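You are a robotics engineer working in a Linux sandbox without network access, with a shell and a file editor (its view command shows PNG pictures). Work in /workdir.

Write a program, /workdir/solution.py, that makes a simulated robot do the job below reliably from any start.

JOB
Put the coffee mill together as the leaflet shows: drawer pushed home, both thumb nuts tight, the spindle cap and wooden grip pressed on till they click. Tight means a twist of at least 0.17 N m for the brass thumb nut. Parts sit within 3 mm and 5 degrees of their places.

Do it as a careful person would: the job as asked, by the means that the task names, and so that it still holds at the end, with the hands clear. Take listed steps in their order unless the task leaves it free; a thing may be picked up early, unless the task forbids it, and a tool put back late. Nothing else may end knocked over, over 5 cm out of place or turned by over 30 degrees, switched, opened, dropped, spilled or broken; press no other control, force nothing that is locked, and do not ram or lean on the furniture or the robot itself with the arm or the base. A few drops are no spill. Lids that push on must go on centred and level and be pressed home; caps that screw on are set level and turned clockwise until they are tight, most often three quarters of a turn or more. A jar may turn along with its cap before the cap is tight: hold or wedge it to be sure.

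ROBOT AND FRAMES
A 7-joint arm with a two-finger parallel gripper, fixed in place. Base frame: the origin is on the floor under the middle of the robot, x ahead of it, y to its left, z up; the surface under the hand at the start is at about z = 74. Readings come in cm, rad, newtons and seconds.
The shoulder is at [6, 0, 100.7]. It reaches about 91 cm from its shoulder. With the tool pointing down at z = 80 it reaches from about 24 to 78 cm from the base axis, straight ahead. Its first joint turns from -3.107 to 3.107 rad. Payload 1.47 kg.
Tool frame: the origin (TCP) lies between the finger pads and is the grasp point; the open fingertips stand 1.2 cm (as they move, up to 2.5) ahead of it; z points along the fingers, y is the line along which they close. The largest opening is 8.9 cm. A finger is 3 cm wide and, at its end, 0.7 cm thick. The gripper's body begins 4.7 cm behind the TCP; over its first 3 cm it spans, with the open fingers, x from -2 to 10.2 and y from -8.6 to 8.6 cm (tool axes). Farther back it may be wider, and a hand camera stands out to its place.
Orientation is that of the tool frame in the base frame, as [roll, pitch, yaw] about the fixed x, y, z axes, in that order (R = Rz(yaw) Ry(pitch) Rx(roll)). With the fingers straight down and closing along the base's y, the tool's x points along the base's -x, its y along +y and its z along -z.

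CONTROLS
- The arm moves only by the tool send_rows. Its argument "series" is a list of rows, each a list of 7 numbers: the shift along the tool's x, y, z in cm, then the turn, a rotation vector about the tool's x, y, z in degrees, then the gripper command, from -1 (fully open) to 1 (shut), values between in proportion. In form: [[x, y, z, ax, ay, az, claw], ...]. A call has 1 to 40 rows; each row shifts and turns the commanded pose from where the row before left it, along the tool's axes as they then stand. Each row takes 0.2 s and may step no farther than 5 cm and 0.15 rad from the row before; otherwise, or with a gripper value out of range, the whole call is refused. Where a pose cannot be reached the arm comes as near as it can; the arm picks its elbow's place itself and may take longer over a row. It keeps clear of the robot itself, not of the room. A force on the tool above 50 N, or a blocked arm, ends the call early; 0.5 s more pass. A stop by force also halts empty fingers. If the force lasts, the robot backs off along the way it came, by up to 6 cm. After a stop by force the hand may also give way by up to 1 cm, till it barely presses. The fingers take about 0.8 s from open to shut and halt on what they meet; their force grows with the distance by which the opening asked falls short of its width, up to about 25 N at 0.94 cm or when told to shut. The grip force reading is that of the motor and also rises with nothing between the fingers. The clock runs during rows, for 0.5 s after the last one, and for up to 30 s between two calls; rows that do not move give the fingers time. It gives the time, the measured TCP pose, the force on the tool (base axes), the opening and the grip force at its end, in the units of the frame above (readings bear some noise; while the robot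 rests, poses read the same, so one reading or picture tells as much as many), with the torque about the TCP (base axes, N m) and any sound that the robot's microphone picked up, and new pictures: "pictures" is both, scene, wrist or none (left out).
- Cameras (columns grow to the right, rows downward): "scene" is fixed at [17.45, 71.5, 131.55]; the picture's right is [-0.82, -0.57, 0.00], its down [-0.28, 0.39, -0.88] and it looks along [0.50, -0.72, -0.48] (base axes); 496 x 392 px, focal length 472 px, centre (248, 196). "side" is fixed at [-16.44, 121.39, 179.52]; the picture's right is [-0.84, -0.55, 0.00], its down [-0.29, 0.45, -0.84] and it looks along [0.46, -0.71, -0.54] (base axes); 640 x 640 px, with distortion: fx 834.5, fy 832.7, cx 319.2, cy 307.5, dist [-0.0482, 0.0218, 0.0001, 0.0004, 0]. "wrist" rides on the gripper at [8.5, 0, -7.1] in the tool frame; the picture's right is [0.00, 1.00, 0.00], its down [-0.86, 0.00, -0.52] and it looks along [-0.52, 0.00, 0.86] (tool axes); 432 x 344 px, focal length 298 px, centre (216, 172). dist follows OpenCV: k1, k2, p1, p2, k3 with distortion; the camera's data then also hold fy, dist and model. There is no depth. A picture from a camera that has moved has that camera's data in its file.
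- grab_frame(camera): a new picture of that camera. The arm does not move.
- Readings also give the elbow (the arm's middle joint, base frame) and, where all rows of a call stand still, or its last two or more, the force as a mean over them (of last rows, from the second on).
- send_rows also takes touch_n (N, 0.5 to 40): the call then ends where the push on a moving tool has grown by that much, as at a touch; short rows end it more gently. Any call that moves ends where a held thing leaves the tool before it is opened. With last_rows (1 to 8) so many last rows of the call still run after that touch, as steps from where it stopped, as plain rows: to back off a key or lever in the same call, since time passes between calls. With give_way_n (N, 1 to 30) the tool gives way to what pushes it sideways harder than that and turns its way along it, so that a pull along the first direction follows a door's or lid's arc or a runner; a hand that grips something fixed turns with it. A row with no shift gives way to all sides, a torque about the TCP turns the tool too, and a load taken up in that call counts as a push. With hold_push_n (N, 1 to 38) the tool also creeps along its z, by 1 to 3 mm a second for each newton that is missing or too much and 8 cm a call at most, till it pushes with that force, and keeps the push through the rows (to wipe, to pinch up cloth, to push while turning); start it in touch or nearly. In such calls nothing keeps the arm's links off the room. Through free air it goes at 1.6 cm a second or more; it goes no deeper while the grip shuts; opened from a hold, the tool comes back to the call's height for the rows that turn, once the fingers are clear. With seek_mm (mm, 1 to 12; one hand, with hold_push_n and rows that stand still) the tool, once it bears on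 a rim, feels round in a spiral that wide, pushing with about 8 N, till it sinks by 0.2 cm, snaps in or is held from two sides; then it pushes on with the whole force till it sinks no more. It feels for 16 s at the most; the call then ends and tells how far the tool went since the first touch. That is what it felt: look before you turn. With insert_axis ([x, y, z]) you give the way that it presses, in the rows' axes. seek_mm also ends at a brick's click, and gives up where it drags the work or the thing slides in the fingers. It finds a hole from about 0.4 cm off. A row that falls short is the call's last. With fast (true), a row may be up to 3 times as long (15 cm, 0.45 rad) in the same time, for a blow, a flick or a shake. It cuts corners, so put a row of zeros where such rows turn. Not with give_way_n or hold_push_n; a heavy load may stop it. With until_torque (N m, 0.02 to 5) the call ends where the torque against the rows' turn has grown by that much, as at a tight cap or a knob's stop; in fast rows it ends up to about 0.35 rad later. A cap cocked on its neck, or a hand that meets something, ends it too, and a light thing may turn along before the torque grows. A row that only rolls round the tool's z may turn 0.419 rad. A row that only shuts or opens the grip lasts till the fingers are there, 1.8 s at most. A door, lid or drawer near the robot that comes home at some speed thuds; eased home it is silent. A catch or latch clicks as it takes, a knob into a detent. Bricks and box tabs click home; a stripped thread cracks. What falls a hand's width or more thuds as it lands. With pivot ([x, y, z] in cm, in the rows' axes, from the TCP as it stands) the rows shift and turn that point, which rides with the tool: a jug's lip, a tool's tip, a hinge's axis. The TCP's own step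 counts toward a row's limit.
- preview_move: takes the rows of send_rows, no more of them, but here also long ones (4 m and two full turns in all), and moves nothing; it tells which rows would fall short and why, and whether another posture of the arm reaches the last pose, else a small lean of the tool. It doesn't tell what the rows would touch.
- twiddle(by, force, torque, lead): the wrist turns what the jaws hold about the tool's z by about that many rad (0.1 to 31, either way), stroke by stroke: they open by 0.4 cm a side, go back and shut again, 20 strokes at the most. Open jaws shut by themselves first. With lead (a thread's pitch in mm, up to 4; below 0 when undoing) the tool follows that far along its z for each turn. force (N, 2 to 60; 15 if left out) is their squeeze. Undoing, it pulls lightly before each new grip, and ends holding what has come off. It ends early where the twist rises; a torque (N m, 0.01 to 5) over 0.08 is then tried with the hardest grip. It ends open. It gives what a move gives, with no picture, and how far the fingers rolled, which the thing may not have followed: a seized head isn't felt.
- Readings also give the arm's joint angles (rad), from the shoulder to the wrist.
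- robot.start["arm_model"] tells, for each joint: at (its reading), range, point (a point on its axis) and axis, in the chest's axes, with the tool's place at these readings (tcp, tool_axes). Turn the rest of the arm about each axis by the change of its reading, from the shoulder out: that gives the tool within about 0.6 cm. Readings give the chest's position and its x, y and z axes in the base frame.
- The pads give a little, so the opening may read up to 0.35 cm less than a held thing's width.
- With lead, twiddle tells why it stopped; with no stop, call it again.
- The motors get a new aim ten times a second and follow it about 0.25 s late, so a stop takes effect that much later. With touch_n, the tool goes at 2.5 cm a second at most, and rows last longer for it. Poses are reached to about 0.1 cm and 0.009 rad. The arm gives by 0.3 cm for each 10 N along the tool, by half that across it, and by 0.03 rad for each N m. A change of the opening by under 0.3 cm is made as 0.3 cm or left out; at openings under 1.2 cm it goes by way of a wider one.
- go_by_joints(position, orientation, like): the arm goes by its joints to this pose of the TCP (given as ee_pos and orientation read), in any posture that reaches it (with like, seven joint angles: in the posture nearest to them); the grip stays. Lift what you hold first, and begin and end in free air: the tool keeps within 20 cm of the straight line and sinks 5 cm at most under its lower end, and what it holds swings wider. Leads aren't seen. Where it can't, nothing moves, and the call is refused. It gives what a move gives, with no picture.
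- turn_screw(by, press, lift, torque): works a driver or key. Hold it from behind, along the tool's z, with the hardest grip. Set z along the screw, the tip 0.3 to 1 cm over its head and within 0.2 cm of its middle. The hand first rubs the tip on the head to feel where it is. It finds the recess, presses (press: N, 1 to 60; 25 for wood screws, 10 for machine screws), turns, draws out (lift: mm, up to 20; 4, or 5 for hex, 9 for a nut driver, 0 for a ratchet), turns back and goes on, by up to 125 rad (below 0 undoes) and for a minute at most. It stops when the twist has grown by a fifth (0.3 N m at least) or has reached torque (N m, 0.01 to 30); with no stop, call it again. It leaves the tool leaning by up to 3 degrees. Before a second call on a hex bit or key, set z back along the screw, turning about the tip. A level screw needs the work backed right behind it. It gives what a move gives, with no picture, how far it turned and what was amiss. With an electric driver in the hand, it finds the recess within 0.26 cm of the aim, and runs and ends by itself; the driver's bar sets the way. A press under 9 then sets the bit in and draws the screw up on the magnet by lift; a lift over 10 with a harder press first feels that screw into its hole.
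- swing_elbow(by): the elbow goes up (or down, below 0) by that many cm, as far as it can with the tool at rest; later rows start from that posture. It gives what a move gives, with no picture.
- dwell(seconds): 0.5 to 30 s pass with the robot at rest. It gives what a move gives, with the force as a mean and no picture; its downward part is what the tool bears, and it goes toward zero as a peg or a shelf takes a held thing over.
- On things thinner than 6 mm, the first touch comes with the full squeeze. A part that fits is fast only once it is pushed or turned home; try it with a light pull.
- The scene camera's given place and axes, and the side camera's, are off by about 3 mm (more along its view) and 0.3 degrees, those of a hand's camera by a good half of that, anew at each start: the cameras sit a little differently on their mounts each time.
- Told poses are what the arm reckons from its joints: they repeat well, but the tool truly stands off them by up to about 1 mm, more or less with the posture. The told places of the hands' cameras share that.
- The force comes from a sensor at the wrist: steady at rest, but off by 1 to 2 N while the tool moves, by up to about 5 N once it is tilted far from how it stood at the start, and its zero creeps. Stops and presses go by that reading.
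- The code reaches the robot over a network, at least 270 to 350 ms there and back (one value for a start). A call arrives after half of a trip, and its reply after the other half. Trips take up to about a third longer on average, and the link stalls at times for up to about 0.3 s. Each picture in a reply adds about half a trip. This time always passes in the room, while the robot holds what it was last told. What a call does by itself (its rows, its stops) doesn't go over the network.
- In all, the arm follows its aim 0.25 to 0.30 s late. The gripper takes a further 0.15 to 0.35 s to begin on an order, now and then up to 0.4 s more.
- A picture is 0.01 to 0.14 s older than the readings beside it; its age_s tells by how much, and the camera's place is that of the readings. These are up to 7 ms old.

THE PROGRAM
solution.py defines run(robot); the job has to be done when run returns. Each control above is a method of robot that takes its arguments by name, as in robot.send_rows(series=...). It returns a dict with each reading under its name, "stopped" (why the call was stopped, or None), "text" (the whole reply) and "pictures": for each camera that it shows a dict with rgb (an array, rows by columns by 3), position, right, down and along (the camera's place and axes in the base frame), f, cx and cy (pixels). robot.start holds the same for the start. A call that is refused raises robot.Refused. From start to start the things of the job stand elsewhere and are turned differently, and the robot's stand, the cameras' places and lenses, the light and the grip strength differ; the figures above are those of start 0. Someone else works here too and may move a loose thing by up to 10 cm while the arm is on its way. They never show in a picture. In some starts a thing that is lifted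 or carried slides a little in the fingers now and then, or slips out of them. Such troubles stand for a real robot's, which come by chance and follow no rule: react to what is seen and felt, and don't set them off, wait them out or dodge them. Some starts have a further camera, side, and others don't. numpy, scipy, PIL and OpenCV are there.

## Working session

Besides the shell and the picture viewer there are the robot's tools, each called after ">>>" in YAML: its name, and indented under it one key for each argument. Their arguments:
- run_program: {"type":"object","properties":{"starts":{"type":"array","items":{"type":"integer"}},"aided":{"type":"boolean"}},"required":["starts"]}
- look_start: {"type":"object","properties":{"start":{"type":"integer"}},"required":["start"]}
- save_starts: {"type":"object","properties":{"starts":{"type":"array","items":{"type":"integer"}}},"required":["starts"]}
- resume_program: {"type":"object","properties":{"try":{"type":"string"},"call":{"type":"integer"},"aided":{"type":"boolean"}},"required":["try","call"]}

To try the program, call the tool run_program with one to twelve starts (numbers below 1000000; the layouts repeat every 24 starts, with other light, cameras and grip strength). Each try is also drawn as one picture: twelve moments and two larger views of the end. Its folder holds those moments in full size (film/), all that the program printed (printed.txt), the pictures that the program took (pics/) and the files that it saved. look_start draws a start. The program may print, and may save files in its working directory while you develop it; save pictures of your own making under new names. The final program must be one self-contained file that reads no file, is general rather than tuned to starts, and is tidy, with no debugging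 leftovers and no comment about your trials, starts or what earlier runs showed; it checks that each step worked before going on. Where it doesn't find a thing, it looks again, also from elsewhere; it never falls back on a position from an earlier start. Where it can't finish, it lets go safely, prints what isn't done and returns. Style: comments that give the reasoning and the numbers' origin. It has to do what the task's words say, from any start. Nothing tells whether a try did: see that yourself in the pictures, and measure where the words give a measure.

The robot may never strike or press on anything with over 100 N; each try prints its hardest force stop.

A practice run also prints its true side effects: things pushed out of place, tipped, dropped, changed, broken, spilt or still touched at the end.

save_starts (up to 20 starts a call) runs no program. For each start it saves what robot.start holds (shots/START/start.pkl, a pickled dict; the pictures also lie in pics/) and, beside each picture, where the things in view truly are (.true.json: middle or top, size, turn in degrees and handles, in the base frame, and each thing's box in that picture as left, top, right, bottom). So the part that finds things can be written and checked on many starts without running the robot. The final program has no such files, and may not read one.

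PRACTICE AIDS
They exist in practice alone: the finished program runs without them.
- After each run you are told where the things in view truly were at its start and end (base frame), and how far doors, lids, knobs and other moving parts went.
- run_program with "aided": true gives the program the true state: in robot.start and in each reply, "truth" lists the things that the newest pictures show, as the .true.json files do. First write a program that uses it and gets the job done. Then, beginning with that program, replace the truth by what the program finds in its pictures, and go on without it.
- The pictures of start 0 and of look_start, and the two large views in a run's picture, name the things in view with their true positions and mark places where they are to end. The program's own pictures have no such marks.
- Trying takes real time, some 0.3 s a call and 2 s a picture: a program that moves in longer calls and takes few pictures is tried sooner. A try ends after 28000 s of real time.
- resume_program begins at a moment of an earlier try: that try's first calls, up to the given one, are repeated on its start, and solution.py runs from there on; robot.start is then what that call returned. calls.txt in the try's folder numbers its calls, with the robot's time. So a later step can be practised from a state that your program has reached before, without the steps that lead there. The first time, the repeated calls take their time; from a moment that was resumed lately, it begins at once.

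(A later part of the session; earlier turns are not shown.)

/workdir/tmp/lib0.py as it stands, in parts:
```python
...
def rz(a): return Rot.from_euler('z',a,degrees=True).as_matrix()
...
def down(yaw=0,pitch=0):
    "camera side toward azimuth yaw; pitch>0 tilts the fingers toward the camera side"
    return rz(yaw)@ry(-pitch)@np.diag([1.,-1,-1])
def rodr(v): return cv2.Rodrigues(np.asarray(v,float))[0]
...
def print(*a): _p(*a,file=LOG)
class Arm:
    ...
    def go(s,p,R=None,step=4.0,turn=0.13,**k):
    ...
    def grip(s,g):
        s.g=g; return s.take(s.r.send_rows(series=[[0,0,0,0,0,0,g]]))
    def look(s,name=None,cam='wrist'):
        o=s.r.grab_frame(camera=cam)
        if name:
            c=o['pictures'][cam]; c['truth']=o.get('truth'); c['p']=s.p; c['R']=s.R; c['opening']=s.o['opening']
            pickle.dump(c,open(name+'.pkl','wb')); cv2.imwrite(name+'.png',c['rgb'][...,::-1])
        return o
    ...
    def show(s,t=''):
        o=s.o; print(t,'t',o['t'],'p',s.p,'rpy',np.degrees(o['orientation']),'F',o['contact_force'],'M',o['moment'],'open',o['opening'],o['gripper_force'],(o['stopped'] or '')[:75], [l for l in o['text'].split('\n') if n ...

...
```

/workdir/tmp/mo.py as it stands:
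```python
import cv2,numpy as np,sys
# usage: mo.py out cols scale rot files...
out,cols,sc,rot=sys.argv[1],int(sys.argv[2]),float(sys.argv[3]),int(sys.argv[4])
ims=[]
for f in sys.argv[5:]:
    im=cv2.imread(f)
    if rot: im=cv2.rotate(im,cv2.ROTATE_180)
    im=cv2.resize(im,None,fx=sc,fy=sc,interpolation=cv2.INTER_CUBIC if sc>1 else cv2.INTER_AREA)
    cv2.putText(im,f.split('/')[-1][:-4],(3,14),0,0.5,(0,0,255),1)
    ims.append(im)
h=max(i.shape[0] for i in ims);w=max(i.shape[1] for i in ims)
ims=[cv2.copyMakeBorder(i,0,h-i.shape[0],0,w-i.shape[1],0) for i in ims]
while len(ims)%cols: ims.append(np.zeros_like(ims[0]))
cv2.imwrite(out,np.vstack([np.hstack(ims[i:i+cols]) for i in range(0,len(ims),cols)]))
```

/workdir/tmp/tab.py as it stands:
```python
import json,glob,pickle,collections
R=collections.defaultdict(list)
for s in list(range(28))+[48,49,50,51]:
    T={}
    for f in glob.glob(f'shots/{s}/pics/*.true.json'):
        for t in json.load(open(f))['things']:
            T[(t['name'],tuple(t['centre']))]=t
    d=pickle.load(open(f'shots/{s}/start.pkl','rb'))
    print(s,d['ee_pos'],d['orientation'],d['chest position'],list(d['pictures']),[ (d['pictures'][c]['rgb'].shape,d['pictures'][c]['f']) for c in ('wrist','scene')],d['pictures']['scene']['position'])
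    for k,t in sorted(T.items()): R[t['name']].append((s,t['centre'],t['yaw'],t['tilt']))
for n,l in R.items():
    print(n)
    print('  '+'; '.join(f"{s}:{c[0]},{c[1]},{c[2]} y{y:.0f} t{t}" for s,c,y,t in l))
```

View /workdir/start0/pics/000_side.png

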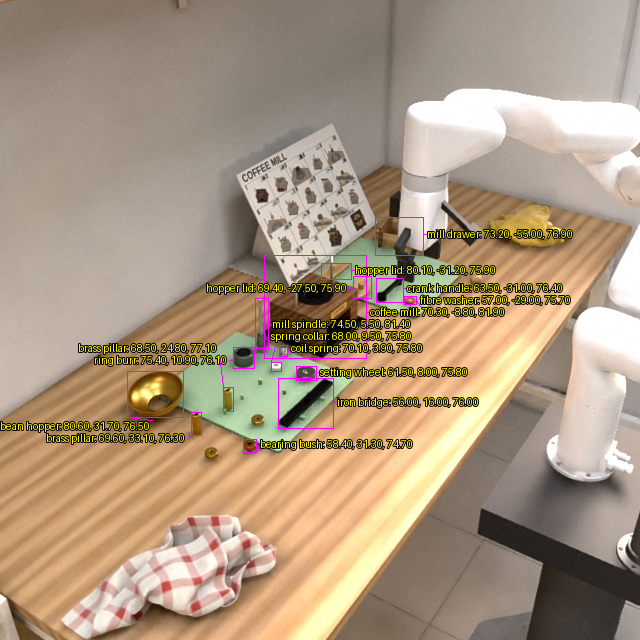

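```bash
cd /workdir; python tmp/tab.py | cut -c1-1100; ls runs/004_start13 runs/005_start13 | head -120 | tr '\n' ' '
```

```text
0 [38.95, 5.59, 107.71] [3.141, 0.0, -3.14] [0.0, 0.01, 100.7] ['scene', 'wrist', 'side'] [((344, 432, 3), 298.1), ((392, 496, 3), 471.6)] [ 17.45  71.5  131.55]
1 [41.25, 24.3, 108.38] [3.141, 0.0, 3.142] [-0.01, -0.02, 100.68] ['scene', 'wrist', 'side'] [((344, 432, 3), 298.1), ((392, 496, 3), 538.5)] [ -7.39  73.27 113.31]
2 [43.51, 13.92, 105.79] [-3.141, 0.0, 3.141] [0.02, 0.02, 100.68] ['scene', 'wrist', 'side'] [((344, 432, 3), 298.1), ((392, 496, 3), 436.6)] [ 13.85 -88.   115.19]
3 [44.08, -30.25, 104.57] [-3.14, 0.0, -3.14] [-0.0, 0.0, 100.7] ['scene', 'wrist', 'side'] [((344, 432, 3), 298.1), ((392, 496, 3), 505.8)] [ -5.64  60.19 130.45]
4 [38.35, -8.43, 112.44] [-3.142, 0.0, 3.141] [-0.0, -0.01, 100.7] ['scene', 'wrist', 'side'] [((344, 432, 3), 298.1), ((392, 496, 3), 538.5)] [ -0.71  60.13 111.92]
5 [39.36, -24.37, 108.78] [-3.14, -0.002, -3.142] [-0.0, -0.01, 100.7] ['scene', 'wrist', 'side'] [((344, 432, 3), 298.1), ((392, 496, 3), 484.8)] [ -6.05  65.55 123.18]
6 [35.32, 34.05, 109.92] [3.142, 0.0, 3.141] [-0.0, -0.0, 100.69] ['scene', 'wrist', 'side'] [((344, 432, 3), 298.1), ((392, 496, 3), 406.7)] [ -7.93 -95.12 108.97]
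7 [36.99, -3.93, 109.55] [-3.14, 0.0, -3.14] [-0.0, 0.02, 100.7] ['scene', 'wrist', 'side'] [((344, 432, 3), 298.1), ((392, 496, 3), 538.5)] [  5.86 102.06 147.52]
8 [35.39, 24.67, 111.3] [-3.142, 0.0, 3.142] [-0.0, -0.02, 100.7] ['scene', 'wrist', 'side'] [((344, 432, 3), 298.1), ((392, 496, 3), 438.0)] [ 13.54 -95.68 128.92]
9 [35.16, -24.16, 112.93] [3.141, 0.0, -3.142] [-0.01, -0.01, 100.71] ['scene', 'wrist', 'side'] [((344, 432, 3), 298.1), ((392, 496, 3), 498.6)] [-15.72  59.19 111.85]
10 [33.64, 38.65, 102.99] [-3.14, -0.002, 3.138] [0.01, 0.0, 100.7] ['scene', 'wrist', 'side'] [((344, 432, 3), 298.1), ((392, 496, 3), 414.8)] [  0.16 -86.86 111.28]
11 [36.02, 13.71, 103.48] [3.142, 0.0, -3.14] [0.01, 0.0, 100.71] ['scene', 'wrist', 'side'] [((344, 432, 3), 298.1), ((392, 496, 3), 496.0)] [ 14.13  78.91 116.23]
12 [44.27, 4.38, 107.18] [3.141, 0.0, -3.141] [0.01, -0.0, 100.69] ['scene', 'wrist', 'side'] [((344, 432, 3), 298.1), ((392, 496, 3), 520.1)] [  9.35  71.34 114.73]
13 [45.24, -22.43, 104.93] [-3.142, 0.0, 3.141] [0.0, -0.0, 100.7] ['scene', 'wrist', 'side'] [((344, 432, 3), 298.1), ((392, 496, 3), 538.5)] [-12.86 105.98 132.11]
14 [44.57, 23.77, 104.55] [3.141, 0.0, -3.141] [-0.01, 0.0, 100.69] ['scene', 'wrist', 'side'] [((344, 432, 3), 298.1), ((392, 496, 3), 470.6)] [ -8.89  50.14 124.96]
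15 [39.88, 21.05, 106.23] [3.142, -0.002, -3.14] [0.0, 0.01, 100.69] ['scene', 'wrist', 'side'] [((344, 432, 3), 298.1), ((392, 496, 3), 538.5)] [ 14.3  117.31 141.62]
16 [37.75, 10.61, 110.55] [3.141, 0.002, -3.138] [0.0, -0.01, 100.71] ['scene', 'wrist', 'side'] [((344, 432, 3), 298.1), ((392, 496, 3), 492.0)] [ -3.93  77.81 118.21]
17 [33.48, 27.79, 112.41] [3.141, 0.0, 3.141] [0.01, 0.0, 100.69] ['scene', 'wrist', 'side'] [((344, 432, 3), 298.1), ((392, 496, 3), 538.5)] [-28.47  70.99 147.54]
18 [44.02, -28.66, 110.43] [-3.142, 0.002, 3.141] [0.0, 0.01, 100.7] ['scene', 'wrist', 'side'] [((344, 432, 3), 298.1), ((392, 496, 3), 476.1)] [ 13.57  68.83 129.98]
19 [38.87, 25.18, 111.13] [3.141, 0.001, -3.14] [0.02, 0.01, 100.7] ['scene', 'wrist', 'side'] [((344, 432, 3), 298.1), ((392, 496, 3), 482.1)] [ 19.06  91.57 128.8 ]
20 [46.58, -14.23, 103.35] [3.14, 0.002, -3.14] [0.02, 0.0, 100.7] ['scene', 'wrist', 'side'] [((344, 432, 3), 298.1), ((392, 496, 3), 538.5)] [  4.49 123.97 132.35]
21 [37.86, 25.72, 112.07] [-3.141, 0.0, -3.141] [0.01, -0.02, 100.69] ['scene', 'wrist', 'side'] [((344, 432, 3), 298.1), ((392, 496, 3), 537.6)] [ -8.57  66.16 118.56]
22 [38.83, -2.27, 108.9] [-3.14, 0.0, 3.142] [-0.0, 0.0, 100.71] ['scene', 'wrist', 'side'] [((344, 432, 3), 298.1), ((392, 496, 3), 538.5)] [-12.45 100.86 127.3 ]
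23 [36.72, 38.76, 109.05] [-3.141, 0.0, 3.142] [0.01, -0.01, 100.69] ['scene', 'wrist', 'side'] [((344, 432, 3), 298.1), ((392, 496, 3), 538.5)] [  2.14 124.06 123.46]
24 [47.23, 24.8, 110.8] [-3.141, 0.0, -3.142] [0.01, -0.01, 100.69] ['scene', 'wrist', 'side'] [((344, 432, 3), 298.1), ((392, 496, 3), 510.0)] [  7.85  66.46 129.53]
25 [41.59, 30.21, 103.33] [-3.141, 0.0, -3.14] [-0.01, 0.01, 100.7] ['scene', 'wrist', 'side'] [((344, 432, 3), 298.1), ((392, 496, 3), 538.5)] [-13.81  66.96 114.66]
26 [44.36, -29.74, 103.05] [-3.141, 0.001, -3.14] [0.01, -0.01, 100.7] ['scene', 'wrist', 'side'] [((344, 432, 3), 298.1), ((392, 496, 3), 437.5)] [ 14.17 -88.99 111.61]
27 [42.94, -7.25, 108.63] [-3.14, 0.0, 3.141] [-0.02, -0.01, 100.7] ['scene', 'wrist', 'side'] [((344, 432, 3), 298.1), ((392, 496, 3), 506.5)] [  3.8   73.57 115.43]
48 [31.19, 41.94, 106.06] [3.142, 0.0, -3.14] [0.0, 0.03, 100.69] ['scene', 'wrist', 'side'] [((344, 432, 3), 298.1), ((392, 496, 3), 517.1)] [ -2.87  71.78 116.78]
49 [38.12, 8.99, 108.14] [-3.141, 0.0, 3.141] [-0.01, -0.0, 100.71] ['scene', 'wrist', 'side'] [((344, 432, 3), 298.1), ((392, 496, 3), 518.8)] [  7.22  84.37 108.54]
50 [39.48, -26.51, 109.83] [-3.142, 0.002, 3.142] [-0.01, 0.02, 100.7] ['scene', 'wrist', 'side'] [((344, 432, 3), 298.1), ((392, 496, 3), 481.6)] [ 37.07 -96.72 118.89]
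51 [41.9, -29.33, 104.1] [-3.14, 0.0, -3.142] [-0.01, 0.01, 100.7] ['scene', 'wrist', 'side'] [((344, 432, 3), 298.1), ((392, 496, 3), 494.6)] [ -2.09  64.66 127.85]
bean hopper
  0:80.6,31.7,76.5 y-128 t11; 1:71.5,41.1,76.6 y-82 t12; 2:82.0,31.4,76.9 y-6 t0; 3:76.3,31.8,76.9 y92 t0; 4:70.8,15.5,76.9 y-72 t0; 5:78.0,33.0,76.9 y-135 t0; 6:81.5,19.1,76.5 y-85 t10; 7:72.3,22.8,76.9 y-90 t0; 8:76.7,26.8,76.5 y17 t10; 9:72.3,31.0,76.6 y102 t13; 10:80.5,21.0,76.6 y-149 t12; 11:78.3,27.8,76.9 y89 t0; 12:78.3,27.6,76.1 y23 t0; 13:72.3,27.8,76.9 y-90 t0; 14:77.0,25.1,76.7 y-151 t15; 15:78.9,43.0,76.9 y-153 t0; 16:70.4,37.7,76.9 y90 t0; 17:78.2,20.8,76.9 y114 t0; 18:76.5,22.7,76.9 y48 t0; 19:72.9,42.4,76.9 y-80 t0; 20:77.3,46.2,76.6 y55 t11; 21:81.0,32.4,76.5 y-87 t11; 22:77.2,29.1,76.9 y-135 t0; 23:71.3,46.3,76.6 y72 t12; 24:80.6,31.7,76.5 y-128 t11; 25:71.5,41.1,76.6 y-82 t12; 26:82.0,31.4,76.9 y-6 t0; 27:76.3,31.8,76.9 y92 t0; 48:80.6,31.7,76.5 y-128 t11; 49:71.5,41.1,76.6 y-82 t12; 50:82.0,31.4,76.9 y-6 t0; 51:76.3,31.8,76.9 y92 t0
bearing bush
  0:58.4,31.3,74.7 y79 t0; 1:59.8,44.0,74.7 y110 t0; 2:59.8,32.2,75.5 y39 t0; 3:55.2,39.8,74.7 y-72 t0; 4:56.6,15.4,75.5 y129 t0; 5:54.3,45.7,74.7 y-12 t0; 6:57.6,8.0,75.5 y-104 t0; 7:55.2,34.7,74.7 y19 t0; 8:48.5,23.6,75.5 y-99 t0; 9:58.8,13.3,75.5 y-19 t0; 10:57.0,20.0,75.5 y-90 t0; 11:47.2,32.2,75.0 y-68 t55; 12:59.4,12.4,75.5 y16 t0; 13:57.0,20.0,75.5 y-90 t0; 14:52.4,30.0,74.7 y175 t0; 15:53.4,42.4,75.5 y43 t0; 16:48.1,49.5,74.7 y179 t0; 17:54.1,28.8,74.7 y-151 t0; 18:56.3,30.8,74.7 y162 t0; 19:49.2,42.6,75.5 y-78 t0; 20:53.8,43.8,75.5 y110 t0; 21:56.0,31.6,75.5 y-93 t0; 22:47.6,35.4,74.8 y98 t4; 23:59.9,31.7,75.5 y154 t0; 24:58.4,31.3,74.7 y79 t0; 25:59.8,44.0,74.7 y110 t0; 26:59.8,32.2,75.5 y39 t0; 27:55.2,39.8,74.7 y-72 t0; 48:58.4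,31.3,74.7 y79 t0; 49:59.8,44.0,74.7 y110 t0; 50:59.8,32.2,75.5 y39 t0; 51:55.2,39.8,74.7 y-72 t0
brass pillar
  0:68.5,24.8,77.1 y-10 t0; 0:69.6,33.1,76.3 y31 t0; 1:62.5,8.8,76.3 y-126 t0; 1:70.0,28.4,77.1 y61 t0; 2:66.9,8.9,77.1 y108 t0; 2:69.9,41.5,76.3 y-94 t0; 3:70.8,16.9,77.1 y96 t0; 3:77.1,16.9,77.1 y162 t0; 4:61.5,1.0,77.1 y-67 t0; 4:61.9,28.1,74.8 y-180 t90; 5:65.1,10.1,74.8 y-2 t90; 5:66.7,44.4,76.3 y-177 t0; 6:62.9,30.8,76.3 y-173 t0; 6:66.6,29.7,76.3 y27 t0; 7:69.4,1.3,76.3 y-19 t0; 7:81.6,22.3,76.3 y-170 t0; 8:65.6,-3.4,76.3 y36 t0; 8:68.1,4.9,77.1 y3 t0; 9:61.0,28.4,77.1 y-2 t0; 9:67.4,14.2,77.1 y-49 t0; 10:69.5,16.6,77.1 y-133 t0; 10:74.1,38.9,76.3 y139 t0; 11:71.5,15.5,77.1 y82 t0; 11:76.3,16.9,77.1 y161 t0; 12:63.6,27.8,76.3 y-13 t0; 12:68.4,16.1,77.1 y-50 t0; 13:70.6,38.7,76.3 y28 t0; 13:73.3,6.6,76.3 y100 t0; 14:65.7,11.3,77.1 y-56 t0; 14:73.1,2.1,77.1 y25 t0; 15:73.0,25.8,77.1 y161 t0; 15:73.9,15.1,76.3 y-161 t0; 16:66.2,51.0,76.3 y-14 t0; 16:71.1,47.4,76.3 y87 t0; 17:61.7,17.2,77.1 y164 t0; 17:65.3,29.7,76.3 y25 t0; 18:64.4,28.4,76.3 y-98 t0; 18:65.2,33.5,76.3 y110 t0; 19:62.3,50.8,76.3 y74 t0; 19:66.6,16.3,76.3 y89 t0; 20:64.7,44.3,77.1 y27 t0; 20:80.8,32.6,76.3 y123 t0;
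coffee mill
  0:70.3,-8.8,81.9 y-91 t0; 1:67.5,-3.1,81.9 y87 t0; 2:70.5,-8.4,81.9 y-90 t0; 3:68.3,-5.2,81.9 y90 t0; 4:59.0,-15.0,81.9 y173 t0; 5:65.1,-1.0,81.9 y-161 t0; 6:64.6,-16.3,81.9 y-31 t0; 7:70.8,-9.5,81.9 y-177 t0; 8:70.3,-16.9,81.9 y-90 t0; 9:63.6,-12.5,81.9 y170 t0; 10:67.5,-6.0,81.9 y-90 t0; 11:72.9,-3.9,81.9 y5 t0; 12:58.6,-15.0,81.9 y-77 t0; 13:68.6,-6.4,81.9 y-93 t0; 14:63.3,-15.0,81.9 y176 t0; 15:70.1,3.0,81.9 y-98 t0; 16:67.5,4.0,81.9 y-90 t0; 17:67.3,-17.4,81.9 y89 t0; 18:65.0,-15.0,81.9 y-159 t0; 19:59.6,4.1,81.9 y-93 t0; 20:65.4,6.4,81.9 y-12 t0; 21:68.2,-4.2,81.9 y-88 t0; 22:67.7,-6.2,81.9 y-92 t0; 23:65.2,4.0,81.9 y16 t0; 24:70.3,-8.8,81.9 y-91 t0; 25:67.5,-3.1,81.9 y87 t0; 26:70.5,-8.4,81.9 y-90 t0; 27:68.3,-5.2,81.9 y90 t0; 48:70.3,-8.8,81.9 y-91 t0; 49:67.5,-3.1,81.9 y87 t0; 50:70.5,-8.4,81.9 y-90 t0; 51:68.3,-5.2,81.9 y90 t0
coil spring
  0:70.1,3.9,75.8 y165 t0; 1:70.6,9.8,75.0 y24 t0; 2:67.7,23.1,75.8 y31 t0; 3:65.7,33.5,75.8 y147 t0; 4:74.6,-0.6,75.8 y63 t0; 5:67.4,21.4,75.8 y-163 t0; 6:68.3,8.8,75.8 y2 t0; 7:61.9,36.4,75.0 y-152 t0; 8:64.8,24.3,75.8 y-118 t0; 9:63.1,33.3,75.0 y159 t0; 10:68.6,5.2,75.0 y15 t0; 11:62.8,38.7,75.0 y-161 t0; 12:71.4,11.0,75.8 y-165 t0; 13:61.9,26.2,75.8 y46 t0; 14:82.0,6.7,75.0 y-165 t0; 15:73.3,31.7,75.8 y71 t0; 16:69.7,14.9,75.0 y-176 t0; 17:65.1,-3.5,75.0 y-156 t0; 18:62.6,-0.5,75.8 y-107 t0; 19:62.3,43.0,75.8 y91 t0; 20:69.0,35.2,75.8 y68 t0; 21:69.2,17.6,75.8 y-163 t0; 22:65.5,41.3,75.0 y-163 t0; 23:70.5,29.4,75.8 y166 t0; 24:70.1,3.9,75.8 y165 t0; 25:70.6,9.8,75.0 y24 t0; 26:67.7,23.1,75.8 y31 t0; 27:65.7,33.5,75.8 y147 t0; 48:70.1,3.9,75.8 y165 t0; 49:70.6,9.8,75.0 y24 t0; 50:67.7,23.1,75.8 y31 t0; 51:65.7,33.5,75.8 y147 t0
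crank handle
  0:63.5,-31.0,76.4 y-90 t0; 1:58.5,-21.0,76.4 y-90 t0; 2:63.5,-26.0,76.4 y-90 t0; 3:58.5,-26.0,76.4 y-90 t0; 4:58.5,-36.0,76.4 y-90 t0; 5:58.5,-21.0,76.4 y-90 t0; 6:58.5,-36.0,76.4 y-90 t0; 7:59.0,-28.2,76.4 y-94 t0; 8:57.5,-34.2,76.4 y-81 t0; 9:58.3,-32.2,76.4 y-90 t0; 10:58.1,-26.5,76.4 y-89 t0; 11:58.5,-26.0,76.4 y-90 t0; 12:59.5,-36.9,76.4 y129 t0; 13:58.5,-26.0,76.4 y-90 t0; 14:58.8,-33.8,76.4 y-104 t0; 15:63.5,-16.0,76.4 y-90 t0; 16:59.4,-13.0,76.4 y-54 t0; 17:61.8,-33.9,76.4 y95 t0; 18:59.9,-36.0,76.4 y-99 t0; 19:58.5,-16.0,76.4 y-90 t0; 20:58.4,-10.7,76.1 y97 t6; 21:58.5,-26.0,76.4 y-90 t0; 22:58.5,-26.0,76.4 y-90 t0; 23:56.4,-18.3,76.4 y-90 t0; 24:63.5,-31.0,76.4 y-90 t0; 25:58.5,-21.0,76.4 y-90 t0; 26:63.5,-26.0,76.4 y-90 t0; 27:58.5,-26.0,76.4 y-90 t0; 48:63.5,-31.0,76.4 y-90 t0; 49:58.5,-21.0,76.4 y-90 t0; 50:63.5,-26.0,76.4 y-90 t0; 51:58.5,-26.0,76.4 y-90 t0
fibre washer
  0:57.0,-29.0,75.7 y-90 t0; 1:52.0,-19.0,75.7 y-90 t0; 2:57.0,-24.0,75.7 y-90 t0; 3:52.0,-24.0,75.7 y-90 t0; 4:52.0,-34.0,75.7 y-90 t0; 5:52.0,-19.0,75.7 y-90 t0; 6:52.0,-34.0,75.7 y-90 t0; 7:52.0,-29.0,75.7 y-90 t0; 8:51.7,-34.6,75.7 y-90 t0; 9:51.8,-30.2,75.7 y-90 t0; 10:51.5,-24.6,75.7 y-89 t0; 11:52.0,-24.0,75.7 y-90 t0; 12:52.0,-34.0,75.7 y-90 t0; 13:52.0,-24.0,75.7 y-90 t0; 14:52.0,-34.0,75.7 y-90 t0; 15:57.0,-14.0,75.7 y-90 t0; 16:52.0,-14.0,75.7 y-90 t0; 17:52.0,-34.0,75.7 y-90 t0; 18:52.0,-34.0,75.7 y-90 t0; 19:52.0,-14.0,75.7 y-90 t0; 20:51.2,-14.6,75.7 y-91 t0; 21:52.0,-24.0,75.7 y-90 t0; 22:52.0,-24.0,75.7 y-90 t0; 23:50.5,-14.2,75.7 y-87 t0; 24:57.0,-29.0,75.7 y-90 t0; 25:52.0,-19.0,75.7 y-90 t0; 26:57.0,-24.0,75.7 y-90 t0; 27:52.0,-24.0,75.7 y-90 t0; 48:57.0,-29.0,75.7 y-90 t0; 49:52.0,-19.0,75.7 y-90 t0; 50:57.0,-24.0,75.7 y-90 t0; 51:52.0,-24.0,75.7 y-90 t0
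hopper lid
  0:69.4,-27.5,75.9 y105 t0; 0:80.1,-31.2,75.9 y-90 t0; 1:67.3,-21.2,75.9 y-90 t0; 1:75.1,-21.2,75.9 y-90 t0; 2:72.3,-26.2,75.9 y-90 t0; 2:80.1,-26.2,75.9 y-90 t0; 3:65.0,-22.0,75.9 y-93 t0; 3:75.1,-26.2,75.9 y-90 t0; 4:67.3,-36.2,75.9 y-90 t0; 4:75.1,-36.2,75.9 y-90 t0; 5:67.3,-21.2,75.9 y-90 t0; 5:75.1,-21.2,75.9 y-90 t0; 6:67.3,-36.2,75.9 y-90 t0; 6:75.1,-36.2,75.9 y-90 t0; 7:67.3,-31.2,75.9 y-90 t0; 7:75.1,-31.2,75.9 y-90 t0; 8:67.0,-36.7,75.9 y-90 t0; 8:74.8,-36.7,75.9 y-90 t0; 9:67.1,-32.4,75.9 y-90 t0; 9:74.9,-32.4,75.9 y-90 t0; 10:65.6,-22.6,75.9 y-118 t0; 10:74.7,-26.4,75.9 y-89 t0; 11:65.6,-26.0,75.9 y-74 t0; 11:75.1,-26.2,75.9 y-90 t0; 12:67.3,-36.2,75.9 y-90 t0; 12:73.8,-32.3,75.9 y90 t0; 13:67.3,-26.2,75.9 y-90 t0; 13:75.1,-26.2,75.9 y-90 t0; 14:67.3,-36.2,75.9 y-90 t0; 14:75.1,-36.2,75.9 y-90 t0; 15:72.3,-16.2,75.9 y-90 t0; 15:80.1,-16.2,75.9 y-90 t0; 16:67.3,-16.2,75.9 y-90 t0; 16:75.1,-16.2,75.9 y-90 t0; 17:67.3,-36.2,75.9 y-90 t0; 17:75.1,-36.2,75.9 y-90 t0; 18:67.3,-36.2,75.9 y-90 t0; 18:75.1,-36.2,75.9 y-90 t0; 19:64.4,-13.2,75.9 y-82 t0; 19:75.1,-16.2,75.9 y-90 t0
iron bridge
  0:56.0,16.0,76.0 y-90 t0; 1:51.0,26.0,76.0 y-90 t0; 2:56.0,21.0,76.0 y-90 t0; 3:51.0,21.0,76.0 y-90 t0; 4:51.0,11.0,76.0 y-90 t0; 5:51.0,26.0,76.0 y-90 t0; 6:51.0,11.0,76.0 y-90 t0; 7:51.0,16.0,76.0 y-90 t0; 8:51.0,11.0,76.0 y-90 t0; 9:51.0,16.0,76.0 y-90 t0; 10:51.0,21.0,76.0 y-90 t0; 11:51.0,21.0,76.0 y-90 t0; 12:51.0,11.0,76.0 y-90 t0; 13:51.0,21.0,76.0 y-90 t0; 14:51.0,11.0,76.0 y-90 t0; 15:56.0,31.0,76.0 y-90 t0; 16:51.0,31.0,76.0 y-90 t0; 17:51.0,11.0,76.0 y-90 t0; 18:51.0,11.0,76.0 y-90 t0; 19:51.0,31.0,76.0 y-90 t0; 20:51.0,31.0,76.0 y-90 t0; 21:51.0,21.0,76.0 y-90 t0; 22:51.0,21.0,76.0 y-90 t0; 23:51.0,31.0,76.0 y-90 t0; 24:56.0,16.0,76.0 y-90 t0; 25:51.0,26.0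,76.0 y-90 t0; 26:56.0,21.0,76.0 y-90 t0; 27:51.0,21.0,76.0 y-90 t0; 48:56.0,16.0,76.0 y-90 t0; 49:51.0,26.0,76.0 y-90 t0; 50:56.0,21.0,76.0 y-90 t0; 51:51.0,21.0,76.0 y-90 t0
mill drawer
  0:73.2,-55.0,76.9 y104 t5; 1:68.7,-42.9,77.0 y-2 t7; 2:69.8,-43.3,77.2 y98 t0; 3:58.1,-48.5,77.0 y-82 t6; 4:64.0,-54.3,77.2 y115 t0; 5:64.1,-40.6,77.2 y28 t0; 6:68.2,-59.9,77.0 y130 t4; 7:70.2,-51.2,77.2 y-77 t0; 8:64.9,-55.3,77.2 y11 t0; 9:70.3,-46.4,77.2 y-90 t0; 10:69.3,-49.3,77.0 y42 t5; 11:63.2,-38.7,77.2 y-89 t0; 12:60.7,-50.9,77.2 y4 t0; 13:70.7,-39.4,77.2 y85 t0; 14:68.3,-58.2,77.0 y13 t6; 15:68.4,-35.9,77.2 y-111 t0; 16:66.2,-33.5,77.2 y-41 t0; 17:68.6,-52.9,77.2 y96 t0; 18:70.5,-50.2,77.2 y-90 t0; 19:69.8,-31.9,77.2 y-81 t0; 20:69.3,-31.2,77.2 y-91 t0; 21:70.0,-45.2,77.2 y-21 t0; 22:61.9,-49.4,77.0 y-124 t4; 23:65.5,-36.3,77.2 y96 t9; 24:73.2,-55.0,76.9 y104 t5; 25:68.7,-42.9,77.0 y-2 t7; 26:69.8,-43.3,77.2 y98 t0; 27:58.1,-48.5,77.0 y-82 t6; 48:73.2,-55.0,76.9 y104 t5; 49:68.7,-42.9,77.0 y-2 t7; 50:69.8,-43.3,77.2 y98 t0; 51:58.1,-48.5,77.0 y-82 t6
mill spindle
  0:74.5,5.5,81.4 y-90 t0; 1:69.5,15.5,81.4 y-90 t0; 2:74.5,10.5,81.4 y-90 t0; 3:69.5,10.5,81.4 y-90 t0; 4:69.5,0.5,81.4 y-90 t0; 5:69.5,15.5,81.4 y-90 t0; 6:69.5,0.5,81.4 y-90 t0; 7:69.5,5.5,81.4 y-90 t0; 8:69.5,0.5,81.4 y-90 t0; 9:69.5,5.5,81.4 y-90 t0; 10:69.5,10.5,81.4 y-90 t0; 11:69.5,10.5,81.4 y-90 t0; 12:69.5,0.5,81.4 y-90 t0; 13:69.5,10.5,81.4 y-90 t0; 14:69.5,0.5,81.4 y-90 t0; 15:74.5,20.5,81.4 y-90 t0; 16:69.5,20.5,81.4 y-90 t0; 17:69.5,0.5,81.4 y-90 t0; 18:69.5,0.5,81.4 y-90 t0; 19:69.5,20.5,81.4 y-90 t0; 20:69.5,20.5,81.4 y-90 t0; 21:69.5,10.5,81.4 y-90 t0; 22:69.5,10.5,81.4 y-90 t0; 23:69.5,20.5,81.4 y-90 t0; 24:74.5,5.5,81.4 y-90 t0; 25:69.5,15.5,81.4 y-90 t0; 26:74.5,10.5,81.4 y-90 t0; 27:69.5,10.5,81.4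 y-90 t0; 48:74.5,5.5,81.4 y-90 t0; 49:69.5,15.5,81.4 y-90 t0; 50:74.5,10.5,81.4 y-90 t0; 51:69.5,10.5,81.4 y-90 t0
ring burr
  0:75.4,10.9,76.1 y180 t0; 1:71.9,21.6,76.1 y140 t0; 2:77.0,19.3,76.1 y-95 t0; 3:61.7,40.9,75.3 y7 t0; 4:81.5,22.2,75.3 y179 t0; 5:63.6,38.8,76.1 y-41 t0; 6:75.0,6.5,76.1 y-90 t0; 7:62.2,22.0,76.1 y15 t0; 8:73.7,5.9,76.1 y-63 t0; 9:75.7,2.7,76.1 y25 t0; 10:75.2,9.0,76.1 y-9 t0; 11:75.7,9.2,76.1 y96 t0; 12:81.5,11.5,75.3 y-7 t0; 13:73.3,16.7,76.1 y145 t0; 14:73.1,9.0,76.1 y149 t0; 15:84.7,26.7,75.9 y-130 t20; 16:80.1,34.0,75.8 y-5 t16; 17:68.6,8.1,76.1 y71 t0; 18:75.9,7.7,76.1 y-162 t0; 19:75.9,14.1,75.3 y127 t0; 20:77.5,27.1,76.1 y1 t0; 21:67.6,43.5,75.3 y142 t0; 22:75.9,10.8,76.1 y129 t0; 23:75.4,18.8,76.1 y132 t0; 24:75.4,10.9,76.1 y180 t0; 25:71.9,21.6,76.1 y140 t0; 26:77.0,19.3,76.1 y-95 t0; 27:61.7,40.9,75.3 y7 t0; 48:75.4,10.9,76.1 y180 t0; 49:71.9,21.6,76.1 y140 t0; 50:77.0,19.3,76.1 y-95 t0; 51:61.7,40.9,75.3 y7 t0
setting wheel
  0:61.5,8.0,75.8 y-90 t0; 1:56.5,18.0,75.8 y-90 t0; 2:61.5,13.0,75.8 y-90 t0; 3:56.5,13.0,75.8 y-90 t0; 4:56.5,3.0,75.8 y-90 t0; 5:56.5,18.0,75.8 y-90 t0; 6:56.5,3.0,75.8 y-90 t0; 7:56.5,8.0,75.8 y-90 t0; 8:56.5,3.0,75.8 y-90 t0; 9:56.5,8.0,75.8 y-90 t0; 10:56.5,13.0,75.8 y-90 t0; 11:56.5,13.0,75.8 y-90 t0; 12:56.5,3.0,75.8 y-90 t0; 13:56.5,13.0,75.8 y-90 t0; 14:56.5,3.0,75.8 y-90 t0; 15:61.5,23.0,75.8 y-90 t0; 16:56.5,23.0,75.8 y-90 t0; 17:56.5,3.0,75.8 y-90 t0; 18:56.5,3.0,75.8 y-90 t0; 19:56.5,23.0,75.8 y-90 t0; 20:56.5,23.0,75.8 y-90 t0; 21:56.5,13.0,75.8 y-90 t0; 22:56.5,13.0,75.8 y-90 t0; 23:56.5,23.0,75.8 y-90 t0; 24:61.5,8.0,75.8 y-90 t0; 25:56.5,18.0,75.8 y-90 t0; 26:61.5,13.0,75.8 y-90 t0; 27:56.5,13.0,75.8 y-90 t0; 48:61.5,8.0,75.8 y-90 t0; 49:56.5,18.0,75.8 y-90 t0; 50:61.5,13.0,75.8 y-90 t0; 51:56.5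,13.0,75.8 y-90 t0
spring collar
  0:68.0,9.5,75.8 y-90 t0; 1:63.0,19.5,75.8 y-90 t0; 2:68.0,14.5,75.8 y-90 t0; 3:63.0,14.5,75.8 y-90 t0; 4:63.0,4.5,75.8 y-90 t0; 5:63.0,19.5,75.8 y-90 t0; 6:63.0,4.5,75.8 y-90 t0; 7:63.0,9.5,75.8 y-90 t0; 8:63.0,4.5,75.8 y-90 t0; 9:63.0,9.5,75.8 y-90 t0; 10:63.0,14.5,75.8 y-90 t0; 11:63.0,14.5,75.8 y-90 t0; 12:63.0,4.5,75.8 y-90 t0; 13:63.0,14.5,75.8 y-90 t0; 14:63.0,4.5,75.8 y-90 t0; 15:68.0,24.5,75.8 y-90 t0; 16:63.0,24.5,75.8 y-90 t0; 17:63.0,4.5,75.8 y-90 t0; 18:63.0,4.5,75.8 y-90 t0; 19:63.0,24.5,75.8 y-90 t0; 20:63.0,24.5,75.8 y-90 t0; 21:63.0,14.5,75.8 y-90 t0; 22:63.0,14.5,75.8 y-90 t0; 23:63.0,24.5,75.8 y-90 t0; 24:68.0,9.5,75.8 y-90 t0; 25:63.0,19.5,75.8 y-90 t0; 26:68.0,14.5,75.8 y-90 t0; 27:63.0,14.5,75.8 y-90 t0; 48:68.0,9.5,75.8 y-90 t0; 49:63.0,19.5,75.8 y-90 t0; 50:68.0,14.5,75.8 y-90 t0; 51:63.0,14.5,75.8 y-90 t0
runs/004_start13: c00_0_coffee_mill.pkl c00_0_coffee_mill.png c00_1_coffee_mill.pkl c00_1_coffee_mill.png c01_0_ring_burr.pkl c01_0_ring_burr.png c02_0_mill_spindle.pkl c02_0_mill_spindle.png c02_1_mill_spindle.pkl c02_1_mill_spindle.png c03_0_coil_spring.pkl c03_0_coil_spring.png c03_1_coil_spring.pkl c03_1_coil_spring.png c04_0_spring_collar.pkl c04_0_spring_collar.png c04_1_spring_collar.pkl c04_1_spring_collar.png c05_0_bean_hopper.pkl c05_0_bean_hopper.png c06_0_brass_pillar.pkl c06_0_brass_pillar.png c07_0_hopper_lid.pkl c07_0_hopper_lid.png c08_0_brass_pillar.pkl c08_0_brass_pillar.png c09_0_hopper_lid.pkl c09_0_hopper_lid.png c10_0_iron_bridge.pkl c10_0_iron_bridge.png c10_1_iron_bridge.pkl c10_1_iron_bridge.png c11_0_bearing_bush.pkl c11_0_bearing_bush.png c11_1_bearing_bush.pkl c11_1_bearing_bush.png c12_0_setting_wheel.pkl c12_0_setting_wheel.png c12_1_setting_wheel.pkl c12_1_setting_wheel.png c13_0_fibre_washer.pkl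 c13_0_fibre_washer.png c14_0_crank_handle.pkl c14_0_crank_handle.png c15_0_mill_drawer.pkl c15_0_mill_drawer.png calls.txt film film.png pics printed.txt solution.py sv00.pkl sv00.png sv01.pkl sv01.png sv02.pkl sv02.png sv03.pkl sv03.png sv04.pkl sv04.png sv05.pkl sv05.png sv06.pkl sv06.png sv07.pkl sv07.png sv08.pkl sv08.png sv09.pkl sv09.png sv10.pkl sv10.png sv11.pkl sv11.png  runs/005_start13: calls.txt film film.png l_bridge.pkl l_bridge.png l_bush.pkl l_bush.png l_cap.pkl l_cap.png l_crank.pkl l_crank.png l_crankhub.pkl l_crankhub.png l_drawer.pkl l_drawer.png l_grip.pkl l_grip.png l_grip2.pkl l_grip2.png l_hole.pkl l_hole.png l_hopper.pkl l_hopper.png l_lid.pkl l_lid.png l_mill.pkl l_mill.png l_millfront.pkl l_millfront.png l_nut.pkl l_nut.png l_spindle.pkl l_spindle.png l_spindletop.pkl l_spindletop.png l_studs.pkl l_studs.png l_washer.pkl l_washer.png leaf0.pkl leaf0.png 
```

```bash
cd /workdir; python tmp/mo.py tmp/z.png 4 1 0 runs/004_start13/sv*.png
```

```text
(no output)
```

View /workdir/tmp/z.png

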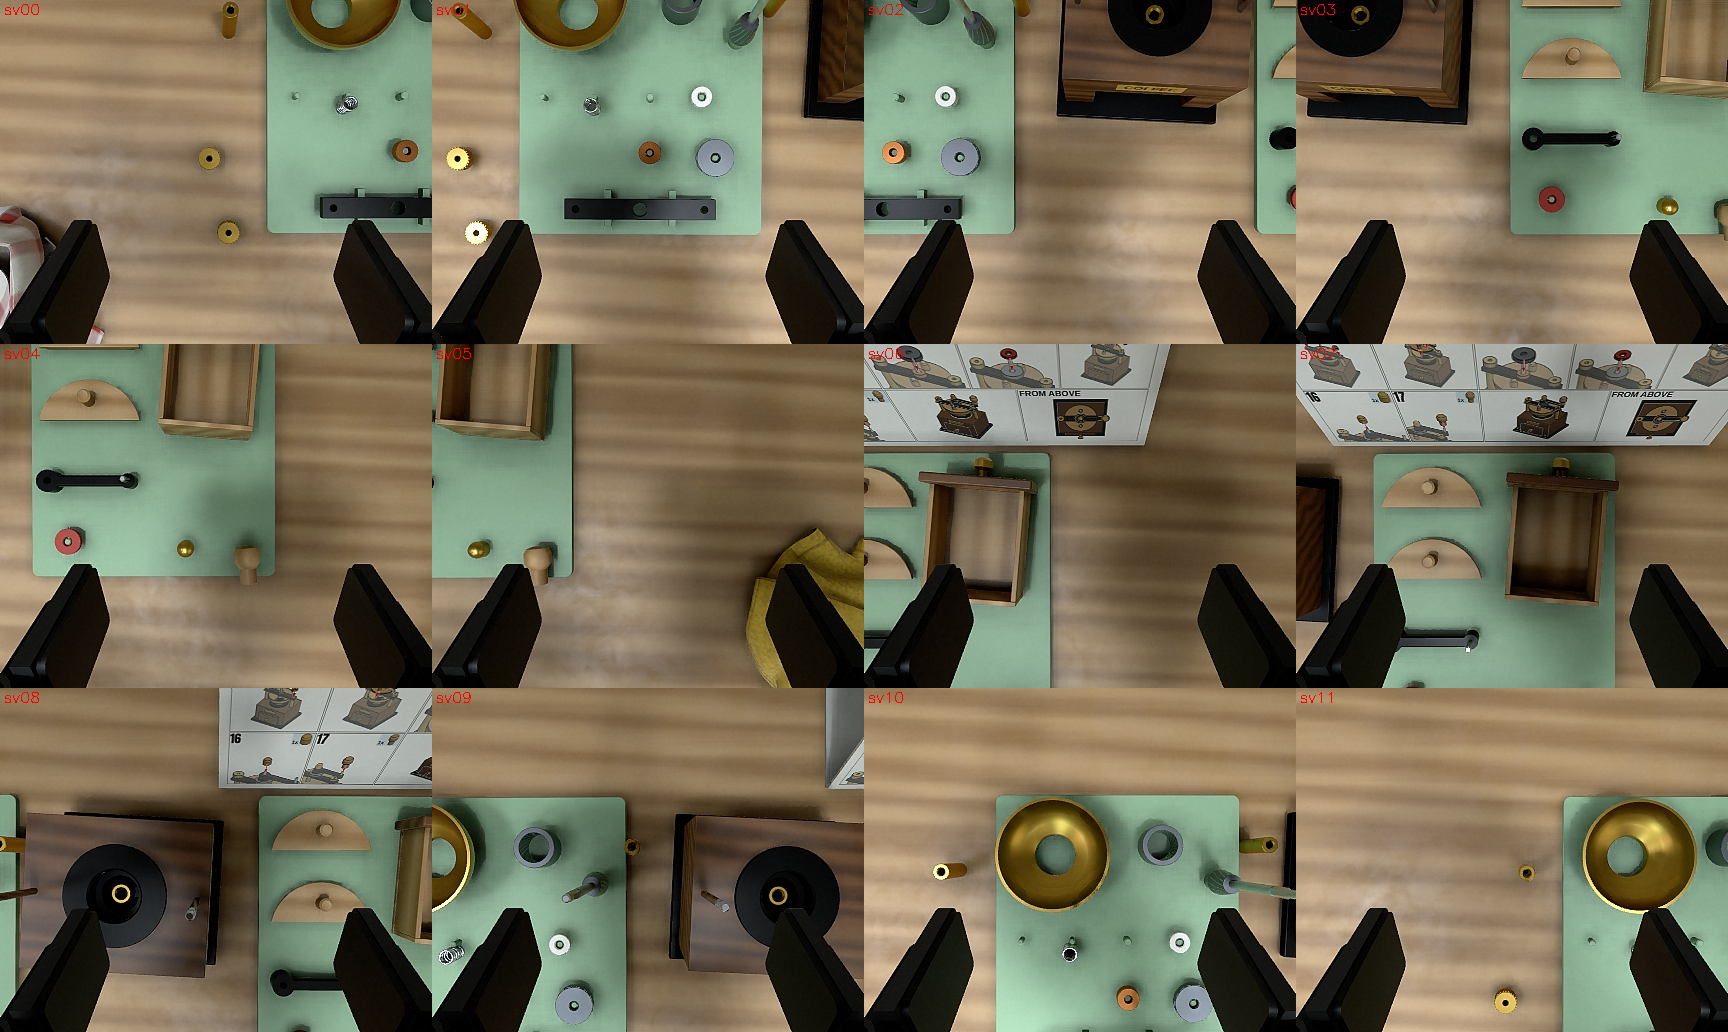

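```bash
cd /workdir; python tmp/mo.py tmp/z.png 4 1.1 0 runs/005_start13/l_{hopper,lid,crankhub,bridge,nut,bush,cap,grip,grip2,drawer,millfront,spindletop}.png
```

```text
(no output)
```

View /workdir/tmp/z.png

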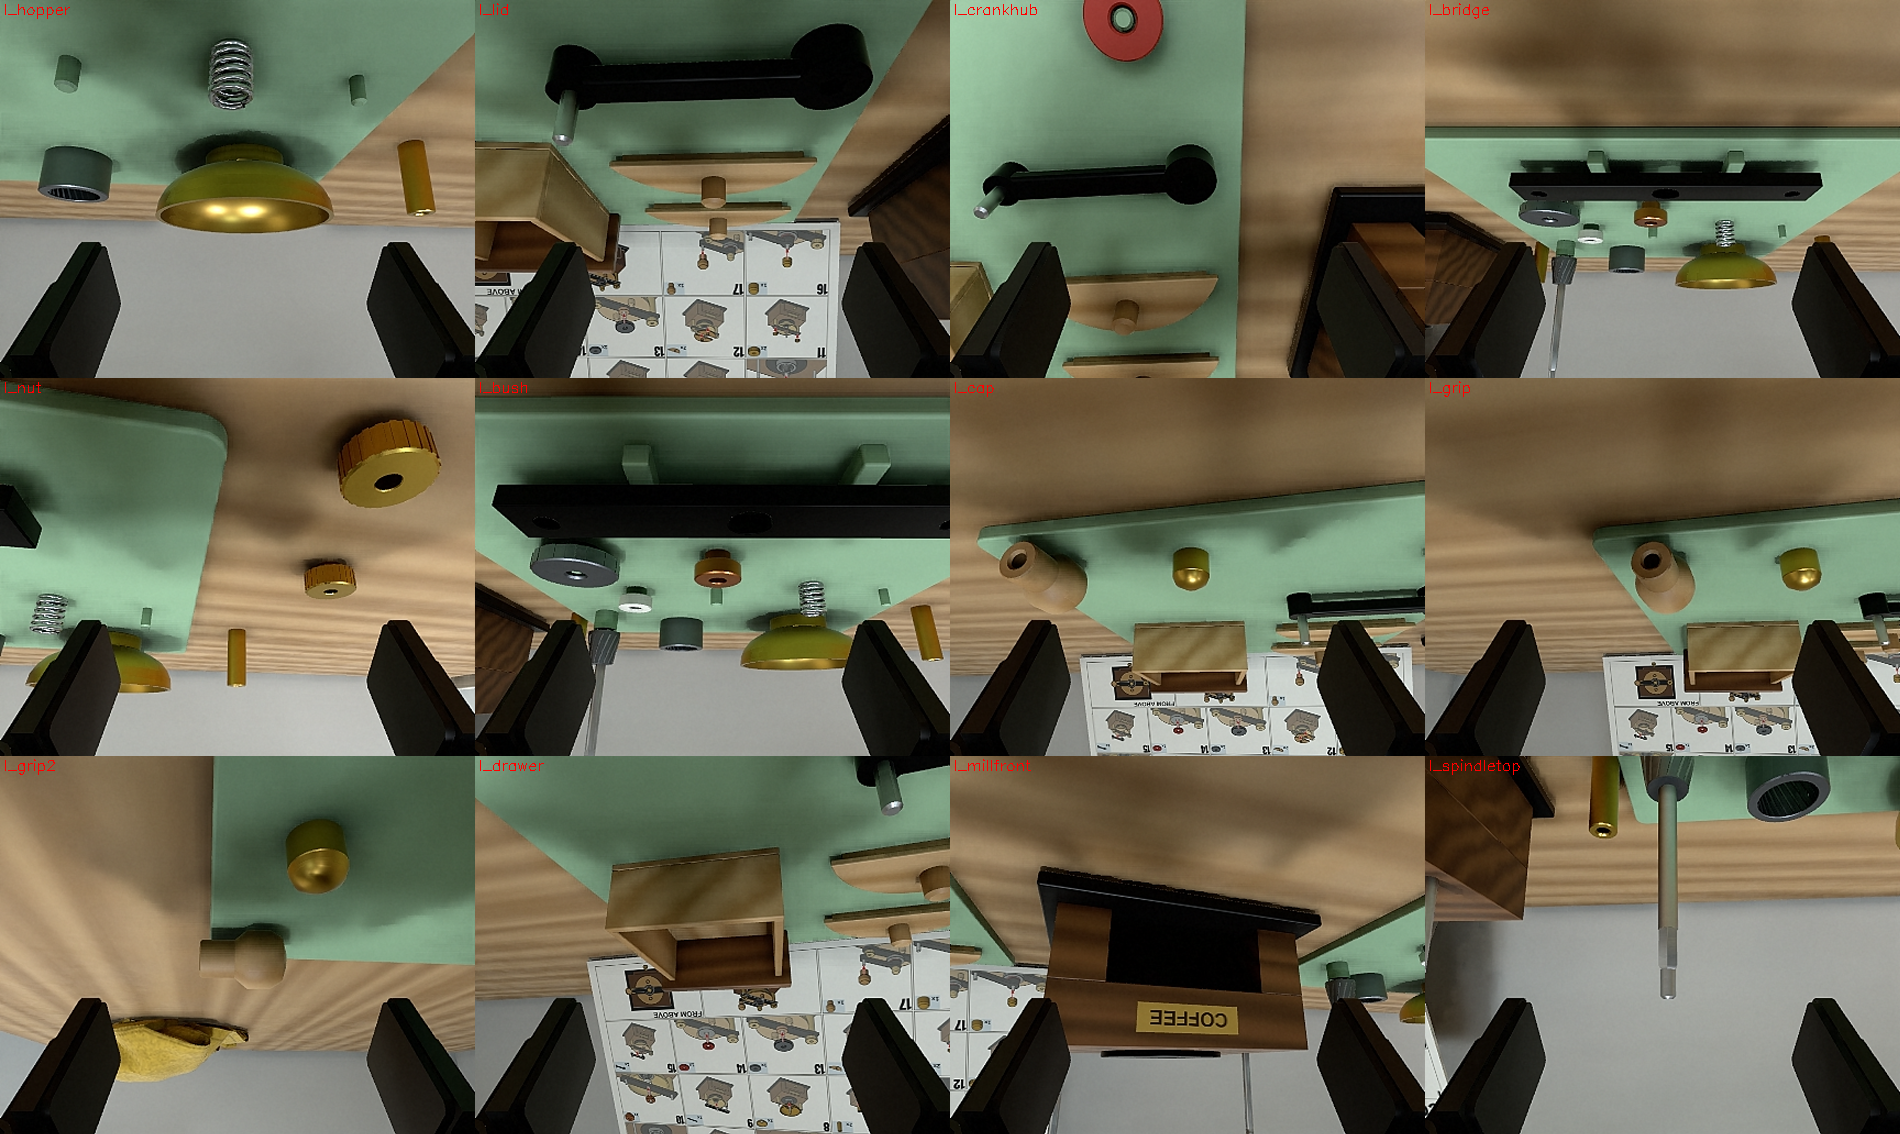

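```bash
cd /workdir; cat > tmp/t2.py <<'EOF'

def G(w): return float(np.clip(1-2*w/8.89,-1,1))
def tip(w): return np.interp(w,[0,1.1,2.2,3.6,5.3,7.07,8.89],[2.47,2.54,2.57,2.45,2.25,1.87,1.25])
def run(robot):
    A=Arm(robot)
    M=np.array([68.9,-6.4]); ex=rz(-93)[:2,0]; ey=rz(-93)[:2,1]
    def tr(name): print('   ',[(t['name'],t['centre'],t['yaw'],t['tilt']) for t in robot.grab_frame(camera='scene')['truth'] if name[:4] in t['name'] or 'spindle' in t['name'] or 'coffee' in t['name']])
    def move(xy,z,R,hi=98):
        A.go([*A.cp[:2],max(hi,A.cp[2])]); 
        xy=np.array(xy); r=np.linalg.norm(xy-[6,0]); q=xy if r<66 else [6,0]+(xy-[6,0])*66/r
        A.go([*q,hi],R)
        if r>=66: A.go([*xy,z+8],R)
        A.go([*xy,z],R)
    def do(name,xy,z0,w,h,to,ztop,zend,yaw=0,yaw2=0,F=4,keep=False,pitch=0,pre=1.2):
        A.g=G(w+pre); off=h+tip(w)
        def at(xy,z,yaw): 
            R=down(yaw,pitch); return np.array([*xy,z+h])-R[:,2]*tip(w)
        p=at(xy,z0,yaw)
        move(p[:2],p[2],down(yaw,pitch)); A.grip(1); A.show(name+' grip')
        A.go(p+[0,0,3],step=1)
        xy=np.array(xy); r=np.linalg.norm(xy-[6,0]); q=xy if r<64 else [6,0]+(xy-[6,0])*64/r
        A.go(p+[0,0,7]);A.go([*q,94.5+off])
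        A.go(at(to,94.5,yaw2),down(yaw2,pitch)); A.go(at(to,ztop+.4,yaw2)); A.look(name+'_a')
        for i in range(2):
            A.go(at(to,zend,yaw2),step=.15,touch_n=F); A.show(f'  foot at {A.p[2]-at(to,0,yaw2)[2]:.2f}')
            if not A.o['stopped']: break
        A.look(name+'_b')
        if abs(A.o['opening']-w)>.1: print('SLIP?')
        if keep: return
        A.grip(G(w+1.0)); A.go([*A.cp[:2],max(98,ztop+off+3)]); A.look(name+'_c'); tr(name)
    def p1(): do('pillar1',[73.3,6.6],74,1.6,3.2,M-6.8*ex,89.9,82.8,-40,-3+90,pre=.8)
    def p2(): do('pillar2',[70.6,38.7],74,1.6,3.2,M+6.8*ex,89.9,82.8,0,-3-90,pitch=0)
    def hopper():
        # closing line radial; pinch the rim at the side toward the robot
        def pose(c,z,az,lean=20):
            u=rz(az)[:,0]
            R=rodr(np.radians(lean)*np.cross([0,0,1],u))@down(az+90)
            tp=np.array([*c,z+4.2])+5.45*u+R[:,2]*1.3
            return tp-R[:,2]*tip(.4),R
        A.g=G(2.4); p,R=pose([72.3,27.8],74.8,200)
        A.go([*A.cp[:2],100]); A.go([60,10,100],down(-60))
        A.go([*p[:2],100],R); A.go(p-R[:,2]*4); A.go(p,step=1); A.look('hop0'); A.grip(1); A.show('hopper grip'); A.look('hop1'); tr('bean')
        A.go(p+[0,0,3],step=1); A.show('lift'); A.look('hop2'); tr('bean')
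        A.go(p+[0,0,20]); p,R=pose(M,94.8,177); A.go(p,R); A.look('hop3'); tr('bean')
        p,R=pose(M,88,177); A.go(p,step=.5,touch_n=4); A.show('down'); A.look('hop4'); tr('bean')
        p,R=pose(M,82.5,177); A.go(p,step=.2,touch_n=4); A.show('down'); A.look('hop5'); tr('bean')
        A.grip(G(2.0)); A.go(A.cp-R[:,2]*5); A.go(A.cp+[0,0,7]); A.look('hop6'); tr('bean')
    for f in (p1,p2,hopper): f()
EOF
cat tmp/lib0.py tmp/t2.py > solution.py
```

```text
(no output)
```

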